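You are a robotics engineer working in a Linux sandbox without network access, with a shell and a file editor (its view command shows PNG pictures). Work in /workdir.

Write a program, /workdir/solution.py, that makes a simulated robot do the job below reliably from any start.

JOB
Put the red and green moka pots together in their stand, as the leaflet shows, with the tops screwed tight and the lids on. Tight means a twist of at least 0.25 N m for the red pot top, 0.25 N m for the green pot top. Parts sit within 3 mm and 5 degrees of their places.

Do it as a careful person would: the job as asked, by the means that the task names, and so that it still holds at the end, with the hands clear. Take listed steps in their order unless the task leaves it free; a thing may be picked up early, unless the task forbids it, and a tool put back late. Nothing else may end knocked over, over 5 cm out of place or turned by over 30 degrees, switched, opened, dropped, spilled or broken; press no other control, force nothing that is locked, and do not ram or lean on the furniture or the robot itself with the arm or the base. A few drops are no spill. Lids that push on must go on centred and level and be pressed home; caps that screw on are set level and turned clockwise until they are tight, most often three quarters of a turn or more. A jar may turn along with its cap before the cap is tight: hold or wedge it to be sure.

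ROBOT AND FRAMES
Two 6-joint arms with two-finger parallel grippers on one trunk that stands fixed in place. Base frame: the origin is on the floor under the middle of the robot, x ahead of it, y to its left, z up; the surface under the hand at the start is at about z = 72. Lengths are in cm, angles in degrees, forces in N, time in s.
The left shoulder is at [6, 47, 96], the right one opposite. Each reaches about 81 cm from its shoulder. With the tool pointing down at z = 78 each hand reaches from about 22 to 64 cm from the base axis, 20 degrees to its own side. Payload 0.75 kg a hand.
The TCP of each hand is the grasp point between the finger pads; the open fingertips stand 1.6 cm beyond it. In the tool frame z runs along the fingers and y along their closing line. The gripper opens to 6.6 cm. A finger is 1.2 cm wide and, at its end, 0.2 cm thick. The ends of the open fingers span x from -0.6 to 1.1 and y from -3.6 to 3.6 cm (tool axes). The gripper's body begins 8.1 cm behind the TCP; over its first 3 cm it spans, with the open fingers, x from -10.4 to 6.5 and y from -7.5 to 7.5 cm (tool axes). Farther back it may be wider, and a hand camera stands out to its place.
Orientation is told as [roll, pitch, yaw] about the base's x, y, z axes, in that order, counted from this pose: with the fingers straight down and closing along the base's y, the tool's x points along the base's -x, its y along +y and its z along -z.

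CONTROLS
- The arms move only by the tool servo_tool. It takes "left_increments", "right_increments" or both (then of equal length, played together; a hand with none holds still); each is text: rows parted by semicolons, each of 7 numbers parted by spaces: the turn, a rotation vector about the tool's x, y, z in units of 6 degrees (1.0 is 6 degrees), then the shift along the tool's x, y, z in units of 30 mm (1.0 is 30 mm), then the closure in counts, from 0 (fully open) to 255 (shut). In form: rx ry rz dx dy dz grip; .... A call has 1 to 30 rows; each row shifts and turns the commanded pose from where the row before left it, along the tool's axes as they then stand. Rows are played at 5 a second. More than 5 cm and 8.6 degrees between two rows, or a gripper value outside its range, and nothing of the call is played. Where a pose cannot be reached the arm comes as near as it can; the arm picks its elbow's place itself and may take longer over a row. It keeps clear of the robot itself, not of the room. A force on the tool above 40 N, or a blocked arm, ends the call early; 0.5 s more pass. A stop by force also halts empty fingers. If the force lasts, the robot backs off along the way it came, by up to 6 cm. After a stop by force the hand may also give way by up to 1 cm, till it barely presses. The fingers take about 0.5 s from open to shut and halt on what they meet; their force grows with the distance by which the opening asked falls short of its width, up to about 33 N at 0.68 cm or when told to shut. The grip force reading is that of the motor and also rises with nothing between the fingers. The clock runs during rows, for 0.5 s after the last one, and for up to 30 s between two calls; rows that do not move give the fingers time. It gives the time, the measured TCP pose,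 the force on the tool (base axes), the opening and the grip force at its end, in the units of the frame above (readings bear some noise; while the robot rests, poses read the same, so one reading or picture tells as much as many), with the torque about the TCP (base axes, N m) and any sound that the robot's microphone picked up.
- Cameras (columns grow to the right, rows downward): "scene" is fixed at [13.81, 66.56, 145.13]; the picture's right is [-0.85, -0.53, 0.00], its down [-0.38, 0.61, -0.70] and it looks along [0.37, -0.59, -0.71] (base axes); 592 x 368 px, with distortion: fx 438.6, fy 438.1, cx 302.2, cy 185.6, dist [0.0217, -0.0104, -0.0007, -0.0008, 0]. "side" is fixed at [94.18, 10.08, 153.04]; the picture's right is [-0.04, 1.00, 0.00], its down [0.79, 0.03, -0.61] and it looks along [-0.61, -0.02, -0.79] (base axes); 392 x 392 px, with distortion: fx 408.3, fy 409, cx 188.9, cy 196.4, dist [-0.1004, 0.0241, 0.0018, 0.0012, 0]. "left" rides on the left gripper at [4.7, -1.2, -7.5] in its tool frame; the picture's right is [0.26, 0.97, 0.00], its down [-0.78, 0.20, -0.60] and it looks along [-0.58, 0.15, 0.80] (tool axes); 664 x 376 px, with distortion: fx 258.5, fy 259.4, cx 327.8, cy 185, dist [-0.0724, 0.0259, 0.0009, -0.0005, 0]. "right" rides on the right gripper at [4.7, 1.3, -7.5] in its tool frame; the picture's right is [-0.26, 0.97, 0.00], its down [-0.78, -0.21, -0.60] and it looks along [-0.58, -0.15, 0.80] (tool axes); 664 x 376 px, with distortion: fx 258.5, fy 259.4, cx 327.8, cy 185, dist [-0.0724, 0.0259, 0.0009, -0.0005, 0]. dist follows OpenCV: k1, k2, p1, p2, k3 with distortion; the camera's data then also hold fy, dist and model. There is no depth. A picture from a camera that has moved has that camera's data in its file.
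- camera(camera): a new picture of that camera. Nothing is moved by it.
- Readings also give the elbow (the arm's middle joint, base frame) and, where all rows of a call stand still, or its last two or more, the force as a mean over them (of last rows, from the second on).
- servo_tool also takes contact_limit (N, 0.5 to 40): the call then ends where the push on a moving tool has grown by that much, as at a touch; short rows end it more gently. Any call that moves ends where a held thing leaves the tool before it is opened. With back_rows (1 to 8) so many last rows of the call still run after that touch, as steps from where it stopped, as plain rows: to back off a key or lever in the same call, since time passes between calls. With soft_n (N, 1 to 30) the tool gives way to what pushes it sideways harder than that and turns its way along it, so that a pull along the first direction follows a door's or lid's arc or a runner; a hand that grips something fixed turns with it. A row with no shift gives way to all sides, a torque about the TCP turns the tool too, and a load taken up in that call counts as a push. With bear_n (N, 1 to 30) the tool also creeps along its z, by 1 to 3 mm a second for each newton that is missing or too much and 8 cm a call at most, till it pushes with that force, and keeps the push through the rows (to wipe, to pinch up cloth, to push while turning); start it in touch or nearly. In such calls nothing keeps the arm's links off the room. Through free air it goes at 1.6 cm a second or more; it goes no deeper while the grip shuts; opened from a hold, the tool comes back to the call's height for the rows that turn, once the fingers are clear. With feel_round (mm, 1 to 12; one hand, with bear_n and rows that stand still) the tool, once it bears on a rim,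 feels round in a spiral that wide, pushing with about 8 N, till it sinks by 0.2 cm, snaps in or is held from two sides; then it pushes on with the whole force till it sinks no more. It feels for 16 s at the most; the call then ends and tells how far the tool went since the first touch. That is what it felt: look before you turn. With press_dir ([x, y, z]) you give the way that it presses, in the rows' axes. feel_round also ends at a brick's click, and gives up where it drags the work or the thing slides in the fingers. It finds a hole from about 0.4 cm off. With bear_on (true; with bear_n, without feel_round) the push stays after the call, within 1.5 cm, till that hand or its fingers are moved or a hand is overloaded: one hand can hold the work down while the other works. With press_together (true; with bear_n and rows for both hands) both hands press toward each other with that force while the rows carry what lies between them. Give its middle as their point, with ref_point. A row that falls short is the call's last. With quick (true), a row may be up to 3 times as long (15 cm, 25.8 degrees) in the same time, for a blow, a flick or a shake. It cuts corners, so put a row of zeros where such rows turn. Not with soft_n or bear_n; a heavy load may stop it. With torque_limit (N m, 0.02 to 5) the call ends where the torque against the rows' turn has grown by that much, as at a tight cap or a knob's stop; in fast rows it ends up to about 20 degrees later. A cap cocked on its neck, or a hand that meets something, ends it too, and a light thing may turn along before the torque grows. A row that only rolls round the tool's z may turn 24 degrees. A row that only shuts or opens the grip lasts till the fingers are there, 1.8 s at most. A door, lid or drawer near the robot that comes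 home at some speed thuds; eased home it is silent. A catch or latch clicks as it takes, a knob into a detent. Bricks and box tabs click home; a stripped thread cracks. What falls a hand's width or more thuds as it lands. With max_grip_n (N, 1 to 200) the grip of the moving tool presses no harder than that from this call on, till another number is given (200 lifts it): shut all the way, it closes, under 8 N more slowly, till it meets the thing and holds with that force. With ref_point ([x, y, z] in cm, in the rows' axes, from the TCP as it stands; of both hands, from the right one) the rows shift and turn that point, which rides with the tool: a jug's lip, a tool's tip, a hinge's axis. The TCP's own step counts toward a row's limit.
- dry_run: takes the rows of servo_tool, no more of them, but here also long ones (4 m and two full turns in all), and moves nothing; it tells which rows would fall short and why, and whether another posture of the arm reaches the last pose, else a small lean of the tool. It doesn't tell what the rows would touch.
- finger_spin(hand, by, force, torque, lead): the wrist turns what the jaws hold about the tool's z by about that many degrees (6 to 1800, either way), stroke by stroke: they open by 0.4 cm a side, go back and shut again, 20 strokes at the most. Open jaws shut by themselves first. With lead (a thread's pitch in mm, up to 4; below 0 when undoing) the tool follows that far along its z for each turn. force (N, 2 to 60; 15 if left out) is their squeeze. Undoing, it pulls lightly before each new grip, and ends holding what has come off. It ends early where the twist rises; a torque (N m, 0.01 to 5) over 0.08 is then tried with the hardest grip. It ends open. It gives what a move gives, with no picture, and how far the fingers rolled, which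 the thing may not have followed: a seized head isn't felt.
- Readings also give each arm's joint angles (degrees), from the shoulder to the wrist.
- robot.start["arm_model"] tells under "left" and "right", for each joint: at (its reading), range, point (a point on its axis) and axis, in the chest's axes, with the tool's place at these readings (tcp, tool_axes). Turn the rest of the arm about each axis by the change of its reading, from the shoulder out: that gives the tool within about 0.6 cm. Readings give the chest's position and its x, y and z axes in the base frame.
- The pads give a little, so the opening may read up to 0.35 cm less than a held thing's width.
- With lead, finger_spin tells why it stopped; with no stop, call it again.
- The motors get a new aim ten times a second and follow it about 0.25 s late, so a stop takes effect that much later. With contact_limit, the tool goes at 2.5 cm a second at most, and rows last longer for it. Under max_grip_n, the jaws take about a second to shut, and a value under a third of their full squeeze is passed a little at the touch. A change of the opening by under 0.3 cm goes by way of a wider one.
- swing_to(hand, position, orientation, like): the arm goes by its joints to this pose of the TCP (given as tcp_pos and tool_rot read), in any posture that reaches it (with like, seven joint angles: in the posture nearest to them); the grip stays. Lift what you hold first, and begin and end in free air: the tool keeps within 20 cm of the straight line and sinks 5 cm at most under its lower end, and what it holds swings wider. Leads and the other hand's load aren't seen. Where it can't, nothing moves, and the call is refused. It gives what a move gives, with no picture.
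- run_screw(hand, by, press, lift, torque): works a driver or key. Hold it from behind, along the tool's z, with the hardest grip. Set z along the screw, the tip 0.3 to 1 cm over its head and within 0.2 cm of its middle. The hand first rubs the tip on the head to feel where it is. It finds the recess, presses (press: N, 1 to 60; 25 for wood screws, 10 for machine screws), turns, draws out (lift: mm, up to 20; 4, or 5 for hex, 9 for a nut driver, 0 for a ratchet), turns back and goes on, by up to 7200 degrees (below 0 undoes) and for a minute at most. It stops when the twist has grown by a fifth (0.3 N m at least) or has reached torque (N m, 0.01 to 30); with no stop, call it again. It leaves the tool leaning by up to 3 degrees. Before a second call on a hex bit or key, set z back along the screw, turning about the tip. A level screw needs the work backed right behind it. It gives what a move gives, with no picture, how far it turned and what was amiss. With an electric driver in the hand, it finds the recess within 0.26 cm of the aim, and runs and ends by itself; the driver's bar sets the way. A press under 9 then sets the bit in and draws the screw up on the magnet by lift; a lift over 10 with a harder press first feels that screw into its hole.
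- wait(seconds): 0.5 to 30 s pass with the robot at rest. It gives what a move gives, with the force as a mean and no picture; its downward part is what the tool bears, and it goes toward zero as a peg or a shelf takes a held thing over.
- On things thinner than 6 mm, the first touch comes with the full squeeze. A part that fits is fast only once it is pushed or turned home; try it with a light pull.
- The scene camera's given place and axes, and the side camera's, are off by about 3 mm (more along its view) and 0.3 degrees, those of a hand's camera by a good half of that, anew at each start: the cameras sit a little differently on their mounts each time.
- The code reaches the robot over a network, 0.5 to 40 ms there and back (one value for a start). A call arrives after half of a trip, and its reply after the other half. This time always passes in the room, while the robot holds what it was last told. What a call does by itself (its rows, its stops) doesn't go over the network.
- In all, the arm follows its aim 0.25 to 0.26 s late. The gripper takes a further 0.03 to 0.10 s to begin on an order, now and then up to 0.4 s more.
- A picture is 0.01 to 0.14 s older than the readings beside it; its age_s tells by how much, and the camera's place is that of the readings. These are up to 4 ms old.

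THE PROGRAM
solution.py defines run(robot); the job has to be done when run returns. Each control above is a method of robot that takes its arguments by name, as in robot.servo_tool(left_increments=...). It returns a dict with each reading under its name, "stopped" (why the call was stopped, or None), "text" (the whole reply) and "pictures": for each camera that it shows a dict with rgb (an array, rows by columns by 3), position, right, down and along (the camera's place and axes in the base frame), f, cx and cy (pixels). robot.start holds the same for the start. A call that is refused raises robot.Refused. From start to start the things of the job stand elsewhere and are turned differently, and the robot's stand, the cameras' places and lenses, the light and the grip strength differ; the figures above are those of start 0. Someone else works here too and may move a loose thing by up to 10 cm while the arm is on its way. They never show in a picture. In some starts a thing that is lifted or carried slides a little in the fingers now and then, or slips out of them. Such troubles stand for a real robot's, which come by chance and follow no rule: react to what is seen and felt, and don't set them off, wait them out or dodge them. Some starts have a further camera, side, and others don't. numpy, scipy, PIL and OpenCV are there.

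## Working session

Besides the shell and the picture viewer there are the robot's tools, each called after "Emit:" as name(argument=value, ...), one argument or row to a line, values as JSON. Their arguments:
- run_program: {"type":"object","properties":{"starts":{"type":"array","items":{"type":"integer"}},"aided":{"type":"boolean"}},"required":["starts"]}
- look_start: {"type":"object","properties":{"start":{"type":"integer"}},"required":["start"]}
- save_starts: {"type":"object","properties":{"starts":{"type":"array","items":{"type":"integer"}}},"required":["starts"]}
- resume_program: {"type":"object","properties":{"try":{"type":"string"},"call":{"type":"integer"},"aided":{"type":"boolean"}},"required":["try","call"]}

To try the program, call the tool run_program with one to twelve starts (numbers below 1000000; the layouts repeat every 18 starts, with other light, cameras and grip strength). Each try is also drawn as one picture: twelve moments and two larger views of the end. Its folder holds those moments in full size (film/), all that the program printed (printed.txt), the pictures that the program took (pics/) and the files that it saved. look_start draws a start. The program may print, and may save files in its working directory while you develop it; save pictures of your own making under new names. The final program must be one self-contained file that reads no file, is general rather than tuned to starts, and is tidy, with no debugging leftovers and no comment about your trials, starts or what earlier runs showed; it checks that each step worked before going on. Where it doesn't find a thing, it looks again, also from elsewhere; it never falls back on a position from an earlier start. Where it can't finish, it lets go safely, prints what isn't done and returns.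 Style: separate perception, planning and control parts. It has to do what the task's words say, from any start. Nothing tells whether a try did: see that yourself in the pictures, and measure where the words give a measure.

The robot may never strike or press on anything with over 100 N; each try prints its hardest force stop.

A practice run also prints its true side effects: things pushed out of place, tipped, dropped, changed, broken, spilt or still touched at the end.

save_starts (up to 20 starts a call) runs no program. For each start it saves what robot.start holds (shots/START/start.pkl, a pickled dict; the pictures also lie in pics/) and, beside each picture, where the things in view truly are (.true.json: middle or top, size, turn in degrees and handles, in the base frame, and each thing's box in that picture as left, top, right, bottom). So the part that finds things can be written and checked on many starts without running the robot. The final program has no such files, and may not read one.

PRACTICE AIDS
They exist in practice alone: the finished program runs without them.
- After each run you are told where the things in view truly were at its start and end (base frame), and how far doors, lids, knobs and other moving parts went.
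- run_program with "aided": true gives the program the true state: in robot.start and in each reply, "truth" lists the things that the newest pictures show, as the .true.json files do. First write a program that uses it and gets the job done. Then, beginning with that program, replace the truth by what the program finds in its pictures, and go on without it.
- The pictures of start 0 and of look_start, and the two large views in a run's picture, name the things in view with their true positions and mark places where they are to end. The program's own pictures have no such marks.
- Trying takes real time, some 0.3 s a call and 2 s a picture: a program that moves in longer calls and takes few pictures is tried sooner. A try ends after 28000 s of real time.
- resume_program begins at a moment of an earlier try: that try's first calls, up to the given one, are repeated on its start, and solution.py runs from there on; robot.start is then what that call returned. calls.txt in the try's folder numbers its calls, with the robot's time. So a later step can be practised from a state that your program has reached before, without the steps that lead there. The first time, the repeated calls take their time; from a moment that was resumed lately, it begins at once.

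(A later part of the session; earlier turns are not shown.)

```bash
cd /workdir && cat src/p_plan.py src/x_arm.py
```

```text
# ======================================================================================
# Planning: what is where, and how the hands get there
# ======================================================================================

OPEN_WIDTH, TIP_DEPTH = 6.6, 1.6
FINGERTIP = np.array([0.0, 0.0, TIP_DEPTH])
PAD = np.array([(x, 0.0, z) for x in np.linspace(-0.6, 0.7, 9) for z in np.linspace(-2.0, TIP_DEPTH, 25)])
LINE_OF_SIGHT = np.array([-0.35, 0.0, 0.94])  # the part of the picture that the fingers leave free
CAMERA_PLACE = np.array([4.7, 0.0, -7.5])
BODY_EDGE = np.array([-10.4, 0.0, -8.1])  # the lowest point of the gripper's body when it leans
EASY_REACH = 56.5  # from the shoulder, for a hand that points straight down

# Aim ahead of the board's middle and toward the arm's own side; the hand's height; then in
# degrees its yaw from the arm's heading, its lean and its sideways tilt.
SURVEY = [(0, 16, 24, 0, -28, 0), (6, 16, 20, 55, -10, 12), (-4, 16, 24, 115, -15, 0),
          (-8, 4, 21, 60, -15, -15), (0, 0, 26, 0, -20, -10), (0, -14, 25, 0, -5, 0),
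          (10, -4, 19, 15, 12, 15), (-6, 0, 20, -45, -5, 15), (-4, 14, 25, -120, -10, 10),
          (4, 16, 22, -60, -15, -15), (14, 16, 19, 0, 15, -12)]
SURVEY_SHIFTS = np.array([(0.0, 0.0, 0.0), (-4.0, 5.0, -1.0), (3.0, -5.0, 2.0)])  # for looking again

# The lean in degrees that counts as one unit of trouble, and the trouble of setting a part down on the way.
EASY_LEAN = {"boiler": 12, "funnel": 14, "gasket": 11, "plate": 14, "top": 12, "lid": 16}
RELAY_COST = {"boiler": 4, "funnel": 12, "gasket": 3, "plate": 4, "top": 4, "lid": 3}


def cost_of(option):
    return option[0]


def hand_points(opening):
    """Points on the outside of the fingers, the gripper's body and its camera, in the tool frame."""
    depths = (-6.0, -3.7, TIP_DEPTH)
    points = []
    for z in np.linspace(-6.0, TIP_DEPTH, 11):
        front, back, thick = (np.interp(z, depths, v) for v in ((-3.5, -2.9, -0.6), (1.9, 1.9, 0.9), (4, 2.6, 0.3)))
        points += [(x, sign * (opening / 2 + y), z) for x in np.linspace(front, back, 4)
                   for y in (0, thick) for sign in (1, -1)]
    points += [(x, y, -8.1) for x in np.linspace(-10.4, 6.5, 10) for y in np.linspace(-7.5, 7.5, 9)]
    points += [(x, y, -6.8) for x in (3.0, 5.0, 7.0) for y in np.linspace(-3.5, 3.5, 5)]
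    return np.array(points)


def hull_points(shape):
    """Points round a part, in its own frame."""
    points = Outline.rings([(shape.radius, 0.0), (shape.radius, shape.rings[0][1]), (0.8, shape.height)], 0.8).points
    if shape.kind == "top":
        points = np.vstack([points, [(shape.radius + HANDLE_LENGTH, 0, z) for z in (2.0, shape.height)]])
    return points


def open_width(width):
    """How wide the fingers open beside a thing of this width."""
    return min(OPEN_WIDTH, width + 1.5)


def look_height(shape):
    """How far over its grip on a part the hand stops to look at it."""
    return max(3.5, shape.overlap + 2.0)


def hand_pose(shape, foot, yaw, lean):
    """Where the hand is when it holds the part that stands upright at `foot`."""
    axes = hand_axes(yaw, lean)
    pad = PAD @ axes.T
    height = shape.tip_height - pad[:, 2].min()
    touching = np.abs(pad[:, 2] + height - shape.held_height) < 0.2
    return Pose(foot + at_height(-pad[touching].mean(0), height), axes)


class Obstacles:
    """Upright cylinders, each as x, y, radius and the height of its top."""

    def __init__(self, cylinders):
        self.cylinders = np.array(cylinders, float).reshape(-1, 4)

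    def clearance(self, points):
        x, y, radius, top = self.cylinders[self.cylinders[:, 3] > points[:, 2].min() - 4].T
        gaps = np.maximum(np.hypot(points[:, :1] - x, points[:, 1:2] - y) - radius, points[:, 2:] - top)
        return gaps.min(initial=4.0)

    def headroom(self, points, aside):
        """How far the points are above whatever is under them or within `aside`."""
        x, y, radius, top = self.cylinders.T
        near = np.hypot(points[:, :1] - x, points[:, 1:2] - y) < radius + aside
        return (points[:, 2:] - top)[near].min(initial=np.inf)


class Bench:
    """What is known about the things."""

    def __init__(self, board, stand, parts):
        self.board, self.stand, self.parts, self.placed = board, stand, parts, set()
        self.floor = board.pose.point[2]

    def stack(self, size):
        """The parts of a pot that are in their places, from the bottom up."""
        return [self.parts[SHAPES[kind, size]] for kind in KINDS if SHAPES[kind, size] in self.placed]

    def loose(self):
        """The parts that aren't in their places yet, in the leaflet's order."""
        return [self.parts[SHAPES[kind, size]] for kind in KINDS for size in SIZES
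                if SHAPES[kind, size] not in self.placed]

    def is_due(self, part):
        """Whether a part is the next one of its pot."""
        return KINDS.index(part.shape.kind) == len(self.stack(part.shape.size))

    def doubt(self, size):
        """Has the uppermost part of a pot looked at again. A top stays: it has caught on its boiler."""
        self.placed -= {part.shape for part in self.stack(size)[-1:] if part.shape.kind != "top"}

    def base(self, size):
        """The thing that the next part of a pot goes onto."""
        return ([self.stand] + self.stack(size))[-1]

    def pocket(self, size):
        return self.stand.pose.to_world([POCKETS[size][0], 0, 0])

    def axis(self, size):
        return self.base(size).pose.point if self.stack(size) else self.pocket(size)

    def seat(self, shape):
        return at_height(self.axis(shape.size), self.floor + shape.seat)

    def align_stack(self, size, point):
        for part in self.stack(size):
            part.pose = upright(at_height(point, part.pose.point[2]), part.pose.yaw)

    def settle(self, part):
        """Counts a part as placed if it sits right on its seat. Tells whether it does."""
        shape, seat = part.shape, self.seat(part.shape)
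        if norm((part.middle - seat)[:2]) > 0.35 or abs(part.pose.point[2] - seat[2]) > 0.35 or part.pose.tilt > rad(4.5):
            return False
        middle, part.pose = part.middle, upright(seat, part.pose.yaw)
        self.placed.add(shape)
        self.align_stack(shape.size, middle)
        return True

    def move_stand(self, pose):
        for shape in self.placed:
            self.parts[shape].pose = pose @ self.stand.pose.inverse @ self.parts[shape].pose
        self.stand.pose = pose

    def obstacles(self, without=()):
        cylinders = []

        def add(pose, places, radius, height):
            cylinders.extend((x, y, radius, z + height) for x, y, z in pose.to_world(np.array(places, float)))

        add(self.board.pose, HOLDERS, HOLDER_RADIUS, HOLDER_HEIGHT)
        add(self.board.pose, [np.add(rail, (0, y, 0)) for rail in RAILS for y in (-2, 0, 2)], 1.4, RAIL_HEIGHT)
        if self.stand not in without:
            add(self.stand.pose, [(x, y, 0) for x in np.linspace(-9.3, 9.3, 11) for y in (-3, 0, 3)], 1.45, STAND_SIZE[2])
        for shape, part in self.parts.items():
            if part not in without:
                add(part.pose, [(0, 0, 0)], shape.radius, shape.height)
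                if shape.kind == "top":
                    add(part.pose, [(shape.radius + x, 0, 0) for x in (0.7, 1.7, 2.7)], 0.7, shape.height - 0.4)
        return Obstacles(cylinders)

    def free_spots(self, part):
        """Places on the board where a part can be set down."""
        obstacles = self.obstacles([part])
        room = part.shape.radius + (HANDLE_LENGTH + 0.7 if part.shape.kind == "top" else 1.5)
        x, y, radius, _ = obstacles.cylinders.T
        spots = self.board.pose.to_world([(x, y, 0.0) for x in range(-22, 23, 2) for y in range(-12, 13, 2)])
        return [spot for spot in spots if (np.hypot(spot[0] - x, spot[1] - y) - radius).min() > room]


@dataclass
class Move:
    """How one hand takes a part and sets it down."""
    cost: float
    side: str
    lean: float
    pick_yaw: float
    place_yaw: float
    spot: np.ndarray = None  # where it is set down on the way, if it can't go straight to its seat


@dataclass
class Hold:
    """A part in a hand."""
    part: Thing
    move: Move
    grasp: Pose     # of the part, in the tool frame
    opening: float  # of the fingers
    view: View      # shows what the hand and the part hide from the camera

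    def hand_pose(self, foot, yaw):
        """Where the hand is, with this yaw, when the part stands upright at `foot`."""
        return upright(foot, yaw - hand_yaw(self.grasp.axes.T)) @ self.grasp.inverse


class Planner:
    def __init__(self, chains, bench):
        self.chains, self.bench = chains, bench

    def best_yaw(self, side, shape, foot, lean, obstacles, handle=None):
        """The cost and the yaw of the best way to have the hand at a part that stands at `foot`."""
        chain, points, best = self.chains[side], hand_points(open_width(shape.held_width)), (np.inf, 0.0)
        for offset in sorted(range(-140, 141, 10), key=abs):
            yaw = chain.heading(foot) + rad(offset)
            cost = (offset / 90) ** 2 * (1 + (lean / rad(15)) ** 2)
            if handle is not None:
                askew = abs(wrap(2 * (yaw - handle))) / 2
                cost += (askew / rad(35)) ** 2 if askew < rad(45) else np.inf
            if cost >= best[0]:
                continue
            pose = hand_pose(shape, foot, yaw, lean)
            slack = min(chain.slack(pose), chain.slack(pose.shifted(UP * 10)) + 0.5)
            if slack > 1.3 and pose.to_world(BODY_EDGE)[2] > self.bench.floor + 1.0:
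                clearance = obstacles.clearance(pose.to_world(points))
                if clearance > 0.2:
                    cost += 0.6 * max(0.0, 3.0 - slack) ** 2 + 3.0 * max(0.0, 1.3 - clearance) ** 2
                    best = min(best, (cost, yaw))
        return best

    def direct_move(self, part, start, end):
        """The best move of a part from the pose `start` to the point `end` by one hand."""
        shape, bench = part.shape, self.bench
        obstacles = bench.obstacles([part, *bench.stack(shape.size)])
        handle = start.yaw if shape.kind == "top" and start is part.pose else None
        best = Move(np.inf, "", 0.0, 0.0, 0.0)
        for lean in range(0, 46, 3):
            for side in self.chains:
                cost = (lean / EASY_LEAN[shape.kind]) ** 2
                if cost < best.cost:
                    pick, pick_yaw = self.best_yaw(side, shape, start.point, rad(lean), obstacles, handle)
                    place, place_yaw = self.best_yaw(side, shape, end, rad(lean), obstacles)
                    if cost + pick + place < best.cost:
                        best = Move(cost + pick + place, side, rad(lean), pick_yaw, place_yaw)
        return best

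    def lean_cost(self, shape, start, end):
        """A quick guess at the cost of a direct move, from the distances alone."""
        distance = min(max(norm((point - chain.shoulder)[:2]) for point in (start, end))
                       for chain in self.chains.values())
        return (deg(math.asin(np.clip((distance - EASY_REACH) / 20, 0, 1))) / EASY_LEAN[shape.kind]) ** 2

    def move(self, part):
        """The next move that brings a part toward its seat, or None."""
        shape, seat = part.shape, self.bench.seat(part.shape)
        best, extra = self.direct_move(part, part.pose, seat), RELAY_COST[shape.kind]
        if best.cost > extra:
            spots = sorted(self.bench.free_spots(part), key=lambda spot: self.lean_cost(shape, part.pose.point, spot)
                           + self.lean_cost(shape, spot, seat))
            for spot in spots[:12]:
                first = self.direct_move(part, part.pose, spot)
                cost = extra + first.cost + self.direct_move(part, upright(spot), seat).cost
                if cost < best.cost:
                    best = replace(first, cost=cost, spot=spot)
        return best if np.isfinite(best.cost) else None

    def holding_yaw(self, hold, foot):
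        """The hand's yaw for setting the held part down at `foot`, or None if it can't."""
        obstacles = self.bench.obstacles([hold.part, *self.bench.stack(hold.part.shape.size)])
        cost, yaw = self.best_yaw(hold.move.side, hold.part.shape, foot, hold.move.lean, obstacles)
        return yaw if np.isfinite(cost) else None

    def seating_yaw(self, hold):
        """The hand's yaw for setting the held part in its place, or None if it has to go elsewhere first."""
        if hold.move.spot is None and self.bench.is_due(hold.part):
            return self.holding_yaw(hold, self.bench.seat(hold.part.shape))
        return None

    def resting_place(self, hold):
        """A spot on the board for the held part and the hand's yaw there, or None."""
        wanted = hold.part.pose.point if hold.move.spot is None else hold.move.spot
        for spot in sorted(self.bench.free_spots(hold.part), key=lambda spot: norm((spot - wanted)[:2])):
            if (yaw := self.holding_yaw(hold, spot)) is not None:
                return spot, yaw
        return None

    def screwing_side(self, point):
        """The arm whose shoulder is nearest to a point, and how far that is."""
        distance, side = min((norm((point - chain.shoulder)[:2]), side) for side, chain in self.chains.items())
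        return side, distance

    def screwing_grip(self, side, top):
        """The grip on a top, clear of its handle, from which the hand can roll farthest."""
        chain = self.chains[side]
        heading = chain.heading(top.pose.point)
        rolls = [wrap(top.pose.yaw + rad(half + askew) - heading) for half in (0, 180) for askew in range(-28, 29, 4)]
        point = top.pose.point + UP * (COLLAR_HEIGHT + 0.4 + TIP_DEPTH)
        return Pose(point, hand_axes(heading + max(roll for roll in rolls if roll < ROLL_RANGE)))

    def handle_turn(self, top):
        """How far a pot must turn clockwise for its handle to point as in the leaflet."""
        angle = (top.pose.yaw - self.bench.stand.pose.yaw - np.pi) % (2 * np.pi)
        return angle if abs(wrap(angle)) > rad(10) else 0.0

    def stand_shift(self, home):
        """The shift of the empty stand that brings it within easy reach, keeping it near `home`."""
        bench = self.bench
        obstacles = bench.obstacles([bench.stand])
        edge = bench.stand.pose.to_world(Outline.rectangle(*STAND_SIZE[:2], -1.0, 1.0).points)
        room = min(0.8, obstacles.clearance(edge) - 0.1)

        def cost(shift):
            distances = [self.screwing_side(bench.axis(size) + shift)[1] for size in SIZES]
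            moves = [min(self.lean_cost(part.shape, part.pose.point, bench.axis(part.shape.size) + shift),
                         RELAY_COST[part.shape.kind] + 1) for part in bench.loose()]
            astray = min(norm(shift), norm((bench.stand.pose.point + shift - home)[:2]))
            return (sum(2 * max(0.0, distance - EASY_REACH) ** 2 for distance in distances) + 0.5 * sum(moves)
< truncated lines 306-332 >
...ust be in these poses for these points of the tool frame to clear the things."""
        swept = np.vstack([Pose(at_height(pose.point, 0.0), pose.axes).to_world(points) for pose in poses])
        return 2.0 - min(self.bench.obstacles(without).headroom(swept, 1.5), swept[:, 2].min() - self.bench.floor)

    def raised(self, pose, points, without=()):
        return Pose(at_height(pose.point, max(pose.point[2], self.safe_height([pose], points, without))), pose.axes)

    def route(self, side, start, goal, points, without=()):
        """Poses that take these points of the tool frame up, over the things and down to `goal`."""
        chain = self.chains[side]
        way = [start] + chain.line(start, goal, 1.5)
        height = self.safe_height(way, points, without)
        if norm((goal.point - start.point)[:2]) > 10:  # someone may have put a tall part in the way
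            tallest = max([part.shape.height for part in self.bench.loose()], default=0.0)
            height = max(height, self.bench.floor + tallest + 1.5 - min((points @ pose.axes[2]).min() for pose in way))
        up, over = (Pose(at_height(pose.point, max(pose.point[2], height)), pose.axes) for pose in (start, goal))
        near = Pose(at_height(goal.point, min(goal.point[2] + 2.0, over.point[2])), goal.axes)
        legs = ((start, up, 2.0), (up, over, 3.0), (over, near, 2.0), (near, goal, 0.7))
        return [pose for leg in legs for pose in chain.line(*leg)]

    def peek_poses(self, side, goal, points, view, target, without):
        """A pose on either side of `goal` from which the camera sees the target past what the hand holds."""
        chain, edges = self.chains[side], target.pose.to_world(target.outline.points)

        def option(back, aside):
            shift = aside * goal.axes[:, 1] - back * level(hand_yaw(goal.axes))
            pose = chain.drawn_in(self.raised(goal.shifted(shift), points, without), 1.0)
            seen = view.sees(view.tool.to_world(pose.to_local(edges))).mean()
            return 0.03 * norm(pose.point - goal.point) - seen, pose

        best = [min((option(back, sign * aside) for back in (-3, -1.5, 0, 1.5) for aside in (0, 5, 6.5, 8)), key=cost_of)
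                for sign in (1, -1)]
        return [pose for _, pose in sorted(best, key=cost_of)]


def viewpoint(chain, aim, height, yaw, lean, tilt=0.0):
    """A pose from which the camera sees `aim`, drawn in toward the shoulder as far as needed."""
    mirror = np.sign(chain.shoulder[1])
    axes = hand_axes(chain.heading(aim) + mirror * rad(yaw), rad(lean)) @ turn([mirror * rad(tilt), 0, 0])
    sight, camera = axes @ LINE_OF_SIGHT, axes @ CAMERA_PLACE
    return chain.drawn_in(Pose(aim - camera + sight * (height + camera[2]) / sight[2], axes), 2.5)


def survey_poses(chain, middle):
    mirror = np.sign(chain.shoulder[1])
    return [viewpoint(chain, middle + [ahead, mirror * aside, 0], *rest) for ahead, aside, *rest in SURVEY]


def search_poses(chain, middle, view):
    """A few poses from which the camera, hindered as it is in `view`, sees all round a point."""
    area = middle + np.array([(x, y, 0) for x in range(-12, 13, 2) for y in range(-12, 13, 2) if math.hypot(x, y) < 13])
    aims = [middle] + [middle + 7.0 * level(angle) for angle in rad([0, 90, 180, 270])]
    options = [viewpoint(chain, aim, 20.0, yaw, lean)
               for aim in aims for yaw in range(-120, 121, 40) for lean in (-20, -5, 10)]
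    rays = [pose.to_world(CAMERA_PLACE) - area for pose in options]
    merits = np.array([view.sees(view.tool.to_world(pose.to_local(area))) * (ray[:, 2] / norm(ray, axis=1)) ** 3
                       for pose, ray in zip(options, rays)])
    wanted, poses = np.ones(len(area)), []
    for _ in range(4):
        best = np.argmax(merits @ wanted)
        wanted, merits[best] = wanted * (1 - 0.8 * merits[best]), 0.0
        poses.append(options[best])
    return sorted(poses, key=chain.roll)


def parking_pose(chain):
    return Pose(chain.shoulder + [24.0, 0.0, 4.0], hand_axes(0.0))


# ======================================================================================
# Control: one arm
# ======================================================================================

ROW_SHIFT, ROW_TURN = 3.0, rad(6.0)
SHOULDER = 1
SINKING_LEAD = rad(0.45)       # what the shoulder's command must be ahead for it to sink
RISING_LEAD = rad(-0.036)      # the same for rising, for each cm of reach
COMPLIANCE = rad(1 / np.array([300, 250, 450, 100, 200, np.inf]))  # of each joint, for each N cm
FREE_PUSH, TOUCH_PUSH = 4.0, 7.2  # N that a sinking hand reads in free air, and when it has met something


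class Arm:
    """Moves one hand in the calibrated frame and takes its pictures."""

    def __init__(self, robot, readings, side):
        self.robot, self.readings, self.side = robot, readings, side
        chest = Pose(np.array(readings["chest position"]), nearest_rotation(np.array(readings["chest axes"]).T))
        self.chain = Chain(readings["arm_model"][side], chest)
        self.calibration = Calibration(self.chain)
        self.closure = 0
        self.forget_command()

    def read(self, name):
        return self.readings[f"{self.side}_{name}"]

    @property
    def read_pose(self):
        axes = Rotation.from_euler("xyz", self.read("tool_rot"), degrees=True).as_matrix() @ TOOL_DOWN
        return Pose(np.array(self.read("tcp_pos")), axes)

    @property
    def joints(self):
        """The joints' readings, refined by the finer reading of the tool's pose."""
        joints = rad(np.array(self.read("joint angles"))[MOVING_JOINTS])
        pose, jacobian, _ = self.chain.state(joints)
        weight = np.r_[[rad(0.03) / 0.01] * 3, [1.0] * 3]
        rows = np.vstack([jacobian * weight[:, None], np.eye(6)])
        wanted = np.r_[pose.error_to(self.read_pose) * weight, np.zeros(6)]
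        return joints + np.linalg.lstsq(rows, wanted, rcond=None)[0]

    @property
    def pose(self):
        return self.calibration.tool(self.joints)

    @property
    def opening(self):
        return self.read("grip_width")

    @property
    def push(self):
        """The upward force on the tool, with the joints' friction in it."""
        return self.read("contact_force")[2]

    @property
    def steady_push(self):
        """The push on a hand at rest, less the friction that then shows along the stretched arm."""
        return np.dot(self.read("contact_force"), UP - 0.28 * level(self.chain.heading(self.pose.point)))

    @property
    def twist(self):
        """The torque against a clockwise roll, with the joints' friction in it."""
        return self.read("moment")[2]

    def look(self):
        return self.view(self.robot.camera(camera=self.side)["pictures"][self.side])

    def view(self, picture):
        view = HandView(picture, self.side, self.joints, self.read_pose, self.opening)
        self.calibration.place(view)
        return view

    def play(self, commands, **options):
        """Plays a list of joint commands, a row or more each. Returns why it stopped, if it did."""
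        rows, last = [], self.chain.pose(self.command)
        for joints in commands:
            pose = self.chain.pose(joints)
            shift, spin = pose.point - last.point, turn_of(last.axes.T @ pose.axes)
            count = max(1, math.ceil(norm(shift) / 4.5), math.ceil(deg(norm(spin)) / 8.0))
            for i in range(count):
                local = shift @ last.axes @ turn(spin * i / count)
                numbers = np.r_[spin / ROW_TURN, local / ROW_SHIFT] / count
                rows.append(" ".join(f"{n:.5f}" for n in numbers))
            last = pose
        stopped = self.send(rows, **options)
        if not stopped:
            self.command = commands[-1]
        return stopped

    def send(self, rows, **options):
        for first in range(0, len(rows), 30):
            increments = "; ".join(f"{row} {self.closure}" for row in rows[first:first + 30])
            reply = self.robot.servo_tool(**{f"{self.side}_increments": increments}, **options)
            self.readings.update(reply)
            if reply["stopped"]:
                self.forget_command()
                return reply["stopped"]
        return None

    def forget_command(self):
        self.command, self.command_known = self.joints, False

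    def shoulder_lead(self, joints, sinking):
        wrist = self.chain.wrist(self.chain.pose(joints))
        return SINKING_LEAD if sinking else RISING_LEAD * norm((wrist - self.chain.shoulder)[:2])

    def follow(self, poses, fine=False, rest=0, **options):
        """Goes through the poses, with the shoulder's friction made up for.

        With `fine`, the trim that the other joints have been given stays.
        """
        offsets, last = self.calibration.offsets, self.joints
        trim, commands = self.command - last, []
        for pose in poses:
            joints = self.chain.solve(pose, last + offsets) - offsets
            change = joints[SHOULDER] - last[SHOULDER]
            if abs(change) > rad(0.1):
                lead = self.shoulder_lead(joints, change > 0)
                if abs(lead - trim[SHOULDER]) > rad(0.6) or not fine:
                    trim[SHOULDER] = lead
                    if not commands:
                        commands.append(last + trim)
            if not fine:
                trim[np.arange(6) != SHOULDER] *= 0.5
            commands.append(joints + trim)
            last = joints
        before = self.joints
        stopped = self.play(commands + commands[-1:] * rest, **options)
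        travel = (self.joints - before)[SHOULDER]
        if not (stopped or self.command_known) and abs(travel) > rad(1.0):
            self.command, self.command_known = self.joints, True
            self.command[SHOULDER] += trim[SHOULDER]
        return stopped

    def move(self, pose, step=3.0, **options):
        """Goes straight to `pose`, `step` cm a row, rolling the way that the wrist's range allows."""
        return self.follow(self.chain.line(self.pose, pose, step), **options)

    def error(self, goal, tip):
        """How far the point `tip` of the tool frame, and the tool's axes, are from `goal`."""
        pose = self.pose
        return np.r_[goal.to_world(tip) - pose.to_world(tip), pose.error_to(goal)[3:]]

    def nudge(self, error, tip, sink=0.0, gain=0.6):
        """One small step against the error, sideways and in angle, and `sink` cm down."""
        pose, jacobian, _ = self.chain.state(self.joints + self.calibration.offsets)
        jacobian[:3] += np.cross(jacobian[3:].T, pose.axes @ tip).T
        step = np.linalg.solve(jacobian, [0, 0, -sink, 0, 0, 0])
        weight = 1 / np.r_[0.04, 0.04, 0.4, rad([0.6, 0.6, 0.6])]
        rows = np.vstack([jacobian * weight[:, None], np.diag(1 / rad([1.0, 0.01, 1.0, 1.0, 1.0, 1.0]))])
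        wanted = np.r_[error * [1, 1, 0, 1, 1, 1] * weight, np.zeros(6)]
        return self.play([self.command + step + gain * np.linalg.lstsq(rows, wanted, rcond=None)[0]])

    def settle(self, goal, tip=(0, 0, 0), within=0.06, angle=rad(0.8), tries=10):
        """Brings the point `tip` of the tool frame over or under where `goal` has it."""
        for attempt in range(tries + 1):
            error = self.error(goal, tip)
            if norm(error[:2]) < within and norm(error[3:]) < angle:
                return True
            if attempt == tries or self.nudge(error, tip):
                return False

    def sink(self, goal, tip=(0, 0, 0), within=0.1, step=0.25):
        """Sinks to `goal` in small steps, keeping in line, unless it meets something first.

        Returns the height that is left.
        """
        waited = 0
        for count in range(80):
            error = self.error(goal, tip)
            if -error[2] < 0.08 or (count and self.push > TOUCH_PUSH):
                break
            waited = waited + 1 if norm(error[:2]) > within and waited < 3 else 0
            if self.nudge(error, tip, 0.0 if waited else min(step, max(-error[2] * 0.7, 0.1))):
                break
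        return -self.error(goal, tip)[2]

    def rise(self, height, tip=(0, 0, 0), step=0.5):
        """Rises in small steps, keeping in line."""
        goal, command = self.pose.shifted(UP * height), self.command.copy()
        command[SHOULDER] = self.joints[SHOULDER] + 0.8 * self.shoulder_lead(self.joints, False)
        stopped = self.play([command])
        for _ in range(30):
            error = self.error(goal, tip)
            if stopped or error[2] < 0.1:
                break
            stopped = self.nudge(error, tip, -step)
        return stopped

    def bear(self, force, below=0.0):
        """Adds about this force to what the hand bears on a point so far below its TCP."""
        jacobian = self.chain.state(self.joints)[1]
        return self.play([self.command + COMPLIANCE * (np.r_[force, np.cross(force, UP * below)] @ jacobian)])

    def press(self, force):
        """Presses straight down with about this force, until the hand is relaxed or stopped."""
        for _ in range(8):
            missing = min(force + FREE_PUSH - self.steady_push, 9.0)
            if missing < 1.5 or self.bear(-0.75 * missing * UP):
                return

    def still_presses(self):
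        """Whether a press has lasted. An overload between two calls ends it and resets the command."""
        if self.steady_push < TOUCH_PUSH:
            self.forget_command()
        return self.steady_push >= TOUCH_PUSH

    def relax(self):
        """Stops pressing on whatever the hand touches."""
        if self.steady_push > 18.0:
            self.play([self.command + (self.joints - self.command) / 4])
            self.still_presses()
        return self.play([self.joints])

    @property
    def roll_angle(self):
        """How far the hand is rolled counter-clockwise from the middle of its range."""
        return self.chain.roll(self.pose)

    @property
    def roll_room(self):
        """How far the hand can still roll clockwise."""
        return self.roll_angle + ROLL_RANGE

    def roll(self, angle, rest=0, **options):
        """Rolls the hand clockwise, if the angle is above zero."""
        if angle <= 0:
            return None
        clockwise = np.r_[np.zeros(5), np.sign(self.chain.axes[-1] @ self.chain.tool.axes[:, 2])]
        steps = np.linspace(0, angle, math.ceil(angle / rad(7.9)) + 1)[1:]
        commands = [self.command + clockwise * step for step in steps]
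        return self.play(commands + commands[-1:] * rest, **options)

    def rest(self, rows):
        return self.play([self.command] * rows)

    def aim_opening(self, width):
        """Sets the opening that the fingers take with the next move."""
        self.closure = int(np.clip(round(255 * (1 - width / OPEN_WIDTH)), 0, 255))

    def set_opening(self, width, force=200):
        self.aim_opening(width)
        return self.play([self.command], max_grip_n=force)
```

```bash
cd /workdir && sed -n 300,336p src/p_plan.py; cat src/a2_things.py; cat src/d_detect.py
```

```text
        def cost(shift):
            distances = [self.screwing_side(bench.axis(size) + shift)[1] for size in SIZES]
            moves = [min(self.lean_cost(part.shape, part.pose.point, bench.axis(part.shape.size) + shift),
                         RELAY_COST[part.shape.kind] + 1) for part in bench.loose()]
            astray = min(norm(shift), norm((bench.stand.pose.point + shift - home)[:2]))
            return (sum(2 * max(0.0, distance - EASY_REACH) ** 2 for distance in distances) + 0.5 * sum(moves)
                    + 2.0 * shift.any() + 0.2 * norm(shift) + 20 * max(0.0, astray - 4.0))

        ticks = np.arange(-10, 10.1, 0.5)
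        for shift in sorted((np.array([x, y, 0.0]) for x in ticks for y in ticks), key=cost):
            if all(obstacles.clearance(edge + shift * share) >= room for share in np.linspace(0, 1, 8)):
                return shift
        return np.zeros(3)

    def stand_grip(self, shift):
        """The side, pose and width of a pinch on the wall of one of the stand's pockets, or None."""
        stand, obstacles, options = self.bench.stand.pose, self.bench.obstacles([self.bench.stand]), []
        for along, radius in POCKETS.values():
            for outward, extent in (((0, 1, 0), STAND_SIZE[1] / 2), ((0, -1, 0), STAND_SIZE[1] / 2),
                                    ((np.sign(along), 0, 0), STAND_SIZE[0] / 2 - abs(along))):
                wall = stand.to_world(np.multiply(outward, (radius + extent) / 2) + [along, 0, POCKET_FLOOR + 0.25])
                for (side, chain), flip in itertools.product(self.chains.items(), (1, -1)):
                    axes = hand_axes(bearing(stand.axes @ outward) + flip * np.pi / 2)
                    poses = [Pose(wall + UP * TIP_DEPTH + shift * share, axes) for share in (0, 0.5, 1)]
                    clearance = min(obstacles.clearance(pose.to_world(hand_points(3.5))) for pose in poses)
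                    slack = min(chain.slack(pose.shifted(UP * 8)) for pose in poses)
                    if clearance > 0.5 and slack > 1.0 and abs(chain.roll(poses[0])) < rad(150):
                        cost = 0.3 * abs(chain.roll(poses[0])) - min(clearance, 2) - 0.3 * min(slack, 5)
                        options.append((cost, side, poses[0], extent - radius))
        return min(options, key=cost_of)[1:] if options else None

    def safe_height(self, poses, points, without=()):
        """How high the TCP must be in these poses for these points of the tool frame to clear the things."""
        swept = np.vstack([Pose(at_height(pose.point, 0.0), pose.axes).to_world(points) for pose in poses])
        return 2.0 - min(self.bench.obstacles(without).headroom(swept, 1.5), swept[:, 2].min() - self.bench.floor)

    def raised(self, pose, points, without=()):
# ======================================================================================
# The things of the job
# ======================================================================================

SIZES = ("large", "small")  # the red pot and the green pot
KINDS = ("boiler", "funnel", "gasket", "plate", "top", "lid")  # in the leaflet's order


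@dataclass(frozen=True)
class Shape:
    """A round part. Heights count from its foot."""
    kind: str
    size: str
    radius: float
    height: float
    rings: tuple        # radius and height of the edges that show from above
    seat: float         # height of its foot over the board when it has been set in its place
    entry: float        # how far over its seat it meets the part under it
    held_width: float
    held_height: float  # where the pads touch it
    tip_height: float   # of the fingertips when they hold it
    squeeze: float      # N

    def __str__(self):
        return f"{self.size} {self.kind}"

    @property
    def overlap(self):
        """How far the fingers reach down beside it."""
        return self.height - self.tip_height


def pot_shapes(size):
    neck, tall, top = (2.4, 6.2, 7.4) if size == "large" else (2.0, 5.4, 6.4)
    cup, rim = tall - 0.92, tall + 1.5
    return [
        Shape("boiler", size, neck + 0.6, tall, ((neck + 0.02, tall), (neck - 0.22, tall)),
              1.5, 0.9, 2 * neck + 1.1, tall - 2.2, tall - 2.8, 20),
        Shape("funnel", size, neck, cup, ((neck + 0.035, cup), (neck - 0.36, cup)),
              2.5, 3.0, 2 * neck - 0.15, cup - 0.05, cup - 0.55, 15),
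        Shape("gasket", size, neck + 0.25, 0.8, ((neck + 0.27, 0.78), (neck - 0.44, 0.55)),
              rim - 0.3, 0.4, 2 * neck + 0.45, 0.5, 0.18, 18),
        Shape("plate", size, neck - 0.15, 1.2, ((neck - 0.15, 0.15),),
              rim + 0.3, 0.3, 1.1, 0.85, 0.4, 18),
        Shape("top", size, neck + 0.7, top, ((neck + 0.71, top), (neck + 0.47, top), (0.42, top - 1.2)),
              rim - 0.85, 1.4, 2 * neck + 1.3, top - 0.3, top - 2.4, 30),
        Shape("lid", size, neck + 0.7, 3.1, ((neck + 0.7, 0.8), (0.57, 3.1)),
              rim + top - 2.0, 0.7, 1.5, 2.6, 1.8, 20)]


SHAPES = {(shape.kind, size): shape for size in SIZES for shape in pot_shapes(size)}
HANDLE_LENGTH = 3.2  # beyond a top's rim
COLLAR_HEIGHT = 2.0  # of the wider foot of a top, on which the fingertips can press

STAND_SIZE, POCKET_FLOOR = (21.0, 8.4, 2.4), 1.5
POCKETS = {"large": (-6.0, 3.07), "small": (6.0, 2.67)}  # place along the stand, radius

BOARD_SIZE = (54.0, 33.0)
HOLDERS = ((5.0, -11.5, 0.0), (-5.0, -11.5, 0.0))  # on the board, for the funnels
RAILS = ((14.0, -11.5, 0.0), (-14.0, -11.5, 0.0))  # on the board, for the filter plates
HOLDER_RADIUS, HOLDER_HEIGHT, RAIL_HEIGHT = 1.5, 1.6, 0.7


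# ======================================================================================
# Perception: finding the things
# ======================================================================================

BOARD_HEIGHT = 73.2  # about; it is measured
RESTING_HEIGHTS = (0.0, -1.2, POCKET_FLOOR, STAND_SIZE[2])  # over the board: it, the table, a pocket, the stand
LEAST_SUPPORT = 0.42  # share of an outline that must lie on edges
BOARD_OUTLINE = Outline.rectangle(*BOARD_SIZE, 0.0, 1.0)
STAND_OUTLINE = sum((Outline.rings([(radius, STAND_SIZE[2])]).shifted([along, 0, 0])
                     for along, radius in POCKETS.values()), Outline.rectangle(*STAND_SIZE, 0.3))

# Blueness, greenness and lightness, counted from the board's.
BOARD_TINT, WOOD, COFFEE = (0.0, 0.0, 0.0), (-0.5, -0.02, -0.05), (-0.75, -0.03, -0.15)
WHITE, DARK_METAL = (-0.2, 0.0, 0.27), (-0.2, 0.01, -0.3)
PAINT = {"large": (-0.75, -0.21, -0.1), "small": (-0.09, 0.21, -0.1)}
SHADED_PAINT = {"large": (-0.47, -0.11, -0.6), "small": (-0.18, 0.09, -0.6)}


def patches(shape):
    """What a part looks like from above: inner radius, outer radius, height and tint of its patches."""
    return {"boiler": [(0.0, 1.3, shape.height, DARK_METAL)],
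            "funnel": [(0.0, 1.3, shape.rings[0][1], COFFEE)],
            "gasket": [(shape.radius - 0.5, shape.radius - 0.2, 0.8, WHITE), (0.0, 0.9, 0.55, BOARD_TINT)],
            "plate": [(0.7, 1.3, 0.15, WHITE)],
            "top": [(0.8, 2.0, shape.height, SHADED_PAINT[shape.size])],
            "lid": [(1.2, 2.2, 0.8, PAINT[shape.size])]}[shape.kind]


@dataclass(eq=False)
class Thing:
    outline: Outline
    pose: Pose          # of its foot; a top's x axis points along its handle
    shape: Shape = None

    def __str__(self):
        return str(self.shape or "stand")

    @property
    def middle(self):
        """The middle of a part's upper rim."""
        return self.pose.to_world([0.0, 0.0, self.shape.rings[0][1]])


def tints(tone):
    red, green, blue = np.moveaxis(np.log(tone + 0.05), -1, 0)
    return np.stack([blue - red, green - (red + blue) / 2, (red + green + blue) / 3], -1)


def likeness(tint, wanted):
    """From 1 for the wanted tint down to 0 for a very different one."""
    spread = np.array([0.07, 0.04, 0.35]) + [0.2, 0.25, 0.0] * np.abs(wanted)
    return 1 / (1 + (((tint - wanted) / spread) ** 2).sum(-1) / 4)


def balanced(views, board):
    """The views that show enough of the board, with their tints counted from the board's."""
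    ticks = (np.arange(1 - size / 2, size / 2 - 0.9, 0.5) for size in BOARD_SIZE)
    points = board.to_world(np.stack(np.meshgrid(*ticks, [0.0]), -1).reshape(-1, 3))
    kept = []
    for view in views:
        tint = tints(view.tone)
        seen = sample(tint, view.project(points))[view.sees(points)]
        if len(seen) > 150:
            view.tint = np.float32(tint - np.median(seen[seen[:, 0] >= np.median(seen[:, 0])], axis=0))
            kept.append(view)
    return kept


class Chart:
    """Views redrawn from straight above, as they meet level planes."""

    def __init__(self, views, middle, half_size, cell):
        self.views, self.cell, self.layers = views, cell, {}
        xs, ys = (centre + np.arange(-half, half + cell / 2, cell) for centre, half in zip(middle, half_size))
        self.grid = np.stack(np.meshgrid(xs, ys, [middle[2]], indexing="ij"), -1)[:, :, 0]

    def layer(self, height):
        """Sums over the views, at this height: their weights, tints and doubled edge directions."""
        height = round(height, 2)
        if height not in self.layers:
            coarse = cv2.resize(self.grid, None, fx=0.25, fy=0.25) + UP * height
            empty = np.zeros(self.grid.shape[:2] + (6,), np.float32)
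            self.layers[height] = sum((self.share(view, coarse) for view in self.views), empty)
        return self.layers[height]

    def share(self, view, coarse):
        ray, size = view.camera.point - coarse, self.grid.shape[1::-1]
        sharpness = cv2.resize(np.float32(20 * ray[..., 2] / (ray ** 2).sum(2)).clip(0, 1), size)
        pixels = cv2.resize(np.float32(view.project(coarse)), size)
        tone, free, tint = (cv2.remap(image, pixels, None, cv2.INTER_LINEAR)
                            for image in (view.tone, view.free, view.tint))
        weight, soft = (free > 0.99) * sharpness ** 2, cv2.GaussianBlur(tone, (5, 5), 0.8)
        by_x, by_y = (cv2.Sobel(soft, -1, *order, scale=1 / 8) for order in ((0, 1), (1, 0)))
        cos, sin = (cv2.transform(part, np.ones((1, 3))) for part in (by_x ** 2 - by_y ** 2, 2 * by_x * by_y))
        gain = weight / (cv2.magnitude(cos, sin) + 0.025 ** 2)
        return cv2.merge([weight, *(weight * plane for plane in cv2.split(tint)), gain * cos, gain * sin])

    def offsets(self, reach):
        ticks = np.arange(-math.ceil(reach / self.cell), math.ceil(reach / self.cell) + 1) * self.cell
        return np.meshgrid(ticks, ticks, indexing="ij")

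    @staticmethod
    def gather(image, kernel):
        return cv2.filter2D(np.float32(image), -1, np.float32(kernel), borderType=cv2.BORDER_CONSTANT)

    def tint(self, height):
        sums = self.layer(height)
        return sums[..., 1:4] / (sums[..., :1] + 1e-4)

    def patch_tint(self, inner, outer, height):
        distance = np.hypot(*self.offsets(outer))
        kernel = (distance >= inner) & (distance <= outer)
        sums = self.gather(self.layer(height)[..., :4], kernel / kernel.sum())
        return sums[..., 1:] / (sums[..., :1] + 1e-3)

    def ring_score(self, radius, height):
        """For each place: how much of a ring around it lies on edges, from -1 to 1."""
        x, y = self.offsets(radius + 3 * self.cell)
        kernel, angle = np.exp(-((np.hypot(x, y) - radius) / self.cell) ** 2), 2 * np.arctan2(y, x)
        kernel, sums = kernel / kernel.sum(), self.layer(height)
        edges = self.gather(sums[..., 4], kernel * np.cos(angle)) + self.gather(sums[..., 5], kernel * np.sin(angle))
        return edges / (self.gather(sums[..., 0], kernel) + 0.1)

    def rings_score(self, rings, lift):
        scores = [self.ring_score(radius, height + lift) for radius, height in rings]
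        return np.average(scores, axis=0, weights=[radius for radius, _ in rings])

    def part_scores(self, shape, lift):
        """For each place: how well the edges and the colours fit this part, standing `lift` over the board."""
        edges = self.rings_score(shape.rings, lift)
        if shape.kind == "plate":  # unlike a gasket, it has no hole
            edges -= self.ring_score(shape.radius - 0.7, 0.15 + lift).clip(0)
        return edges, np.prod([likeness(self.patch_tint(inner, outer, height + lift), tint)
                               for inner, outer, height, tint in patches(shape)], axis=0)

    def best_box(self, merit, size, yaws):
        """The box in which the merit stands out most from the merit just around it, and by how much."""
        x, y = self.offsets(norm(size) / 2 + 3)
        scores = []
        for yaw in yaws:
            beyond = np.maximum(np.abs(x * math.cos(yaw) + y * math.sin(yaw)) - size[0] / 2,
                                np.abs(y * math.cos(yaw) - x * math.sin(yaw)) - size[1] / 2)
            inside, around = beyond < 0, (beyond > 0) & (beyond < 2)
            scores.append(self.gather(merit, inside / inside.sum() - around / around.sum()))
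        which, row, column = np.unravel_index(np.argmax(scores), (len(yaws),) + merit.shape)
        return upright(self.grid[row, column], yaws[which]), np.max(scores)


def glimpse_board(views):
    """Where the blue board lies, roughly, or None. Its x axis points to the robot's left."""
    for view in views:
        view.tint = np.float32(tints(view.tone))
    chart = Chart(views, (45.0, 0.0, BOARD_HEIGHT), (35, 65), 0.5)
    blue, green, _ = cv2.split(chart.tint(0.0))
    pose, contrast = chart.best_box((blue - 2 * np.abs(green)).clip(0, 0.2), BOARD_SIZE, rad(np.arange(60, 121, 2)))
    return pose if contrast > 0.02 else None


def find_board(views):
    pose = glimpse_board(views)
    if pose is None:
        return None
    fit = fit_outline(views, BOARD_OUTLINE, pose, [1, 1, 0.3, 1e-4, 1e-4, 0.03], reaches=(10, 6, 4, 3, 2))
    return Thing(BOARD_OUTLINE, fit.pose)


def find_stand(views, board):
    """The stand, with its x axis pointing from the large pocket to the small one, or None."""
    chart = Chart(balanced(views, board), board.point, (24, 34), 0.25)
    tint = chart.tint(STAND_SIZE[2])
    pose, _ = chart.best_box(likeness(tint, WOOD) * (1 - likeness(tint, BOARD_TINT)), STAND_SIZE[:2],
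                             rad(np.arange(0, 180, 3)))
    fits = [fit_outline(chart.views, STAND_OUTLINE, pose.turned(UP * flip, pose.point),
                        [1, 1, 0.2, 1e-4, 1e-4, 0.05], reaches=(8, 5, 3, 2, 1.5)) for flip in (0, np.pi)]
    best = max(fits, key=lambda fit: fit.support)
    return Thing(STAND_OUTLINE, best.pose) if best.support > 0.4 else None


def find_loaded_stand(views, board, near, uppermost):
    """The stand, somewhere about the pose `near`, found by the thing that is uppermost at each pocket, or None."""
    chart, scores = Chart(balanced(views, board), near.point, (20, 20), 0.125), []
    for thing, (_, radius) in zip(uppermost, POCKETS.values()):
        rings = thing.shape.rings if thing.shape else [(radius, STAND_SIZE[2])]
        scores.append(ndimage.maximum_filter(chart.rings_score(rings, thing.pose.point[2] - near.point[2]).clip(0), 3))
    yaws = near.yaw + rad(np.arange(-40, 41))
    pairs = np.array([np.prod([ndimage.shift(score, -along * level(yaw)[:2] / chart.cell, order=0)
                               for score, (along, _) in zip(scores, POCKETS.values())], axis=0) for yaw in yaws])
    which, row, column = np.unravel_index(pairs.argmax(), pairs.shape)
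    return Thing(STAND_OUTLINE, upright(chart.grid[row, column], yaws[which])) if pairs.max() > 0.2 else None


def handle_yaw(views, shape, foot):
    """The bearing of a top's handle, from the edges of its bar and of the spout opposite."""
    rim = shape.radius
    outline = Outline.lines([[(rim + 0.3, y), (rim + 2.0, y)] for y in (-0.38, 0.38)], shape.height - 1.0, 0.1)
    outline += Outline.lines([[(-rim - 0.5, 0), (-rim + 0.1, y)] for y in (-0.85, 0.85)], shape.height, 0.1)
    yaws = rad(np.arange(0, 360, 1.5))
    axes = np.array([turn(UP * yaw).T for yaw in yaws])
    scores = edge_scores(views, foot + outline.points @ axes, outline.tangents @ axes)
    return yaws[ndimage.gaussian_filter1d(scores, 1.5, mode="wrap").argmax()]


def part_candidates(chart, board, shape, lifts):
    """Places where a part may stand: for each its merit, how well the colours fit, and the part's foot."""
    to_holder = np.min([norm(chart.grid - board.to_world(place), axis=2) for place in HOLDERS], axis=0)
    for lift in {*lifts, RAIL_HEIGHT * (shape.kind == "plate")}:
        edges, colours = chart.part_scores(shape, lift)
        merit = edges * colours * (shape.kind == "funnel" or to_holder > 2.0)
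        peaks = (edges == ndimage.maximum_filter(edges, 9)) & (merit > 0.2)
        yield from zip(merit[peaks], colours[peaks], chart.grid[peaks] + UP * lift)


def find_parts(views, board, shapes, taken=(), lifts=(0.0,), near=None):
    """Those of the parts that show in the views, away from the things that are `taken`."""
    area = (board.point, (22, 33)) if near is None else (at_height(near, board.point[2]), (17, 17))
    chart = Chart(balanced(views, board), *area, 0.125)
    if not chart.views:
        return {}
    candidates = [(merit, colours, foot, i) for i, shape in enumerate(shapes)
                  for merit, colours, foot in part_candidates(chart, board, shape, lifts)
                  if all(norm((foot - other.pose.point)[:2]) > other.shape.radius for other in taken)]
    sites, feet, scores = [], {}, np.zeros((len(shapes), len(candidates)))
    tries = collections.Counter()
    for _, colours, foot, i in sorted(candidates, key=lambda candidate: -candidate[0]):
        site = next((j for j, other in enumerate(sites) if norm((foot - other)[:2]) < 3.3), len(sites))
        if site == len(sites):
            sites.append(foot)
        tries[i, site] += 1
        if tries[i, site] <= len(lifts):
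            fit = fit_outline(chart.views, Outline.rings(shapes[i].rings), upright(foot),
                              [0.3, 0.3, 0.02, 1e-4, 1e-4, 1e-4], reaches=(3, 2, 1.5))
            if fit.support > 0.36 and fit.support * colours > max(scores[i, site], 0.2):
                scores[i, site], feet[i, site] = fit.support * colours, fit.pose.point
    DEBUG.append((sites, feet, scores, len(tries)))
    found = {}
    for i, site in zip(*linear_sum_assignment(scores, maximize=True)):
        if (i, site) in feet:
            shape, foot = shapes[i], feet[i, site]
            yaw = handle_yaw(chart.views, shape, foot) if shape.kind == "top" else 0.0
            found[shape] = Thing(Outline.rings(shape.rings), upright(foot, yaw), shape)
    return found


def shows(views, board, part):
    """Whether the views show a part at its place, by its edges and its colour."""
    inner, outer, height, tint = patches(part.shape)[0]
    chart = Chart(balanced(views, board), part.pose.point, (4, 4), 0.125)
    fit = fit_outline(views, part.outline, part.pose, [0.2, 0.2, 0.1, 0.01, 0.01, 1e-3], (2, 1.5))
    return (fit.support > LEAST_SUPPORT and bool(chart.views)
            and likeness(chart.patch_tint(inner, outer, height)[32, 32], tint) > 0.45)


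def measure(view, thing, span=0.8, rise=0.1, tilt=0.005):
    """The pose of a thing that is about where it is thought to be, or None if it isn't there.

    It may be `span` to the side, `rise` higher or lower, and tilted by `tilt`.
    """
    spread = [1, 1, rise, tilt, tilt, 1e-3 if thing.shape else 0.03]
    fits = [fit_outline([view], thing.outline, pose, spread, reaches=(3, 2.5, 2, 1.5, 1.5))
            for pose in [thing.pose, *search_outline(view, thing.outline, thing.pose, span)]]
    fit = max(fits, key=lambda fit: fit.support - 0.1 * norm(fit.pose.point - thing.pose.point))
    return fit.pose if fit.seen > 0.1 and fit.support > LEAST_SUPPORT else None
```

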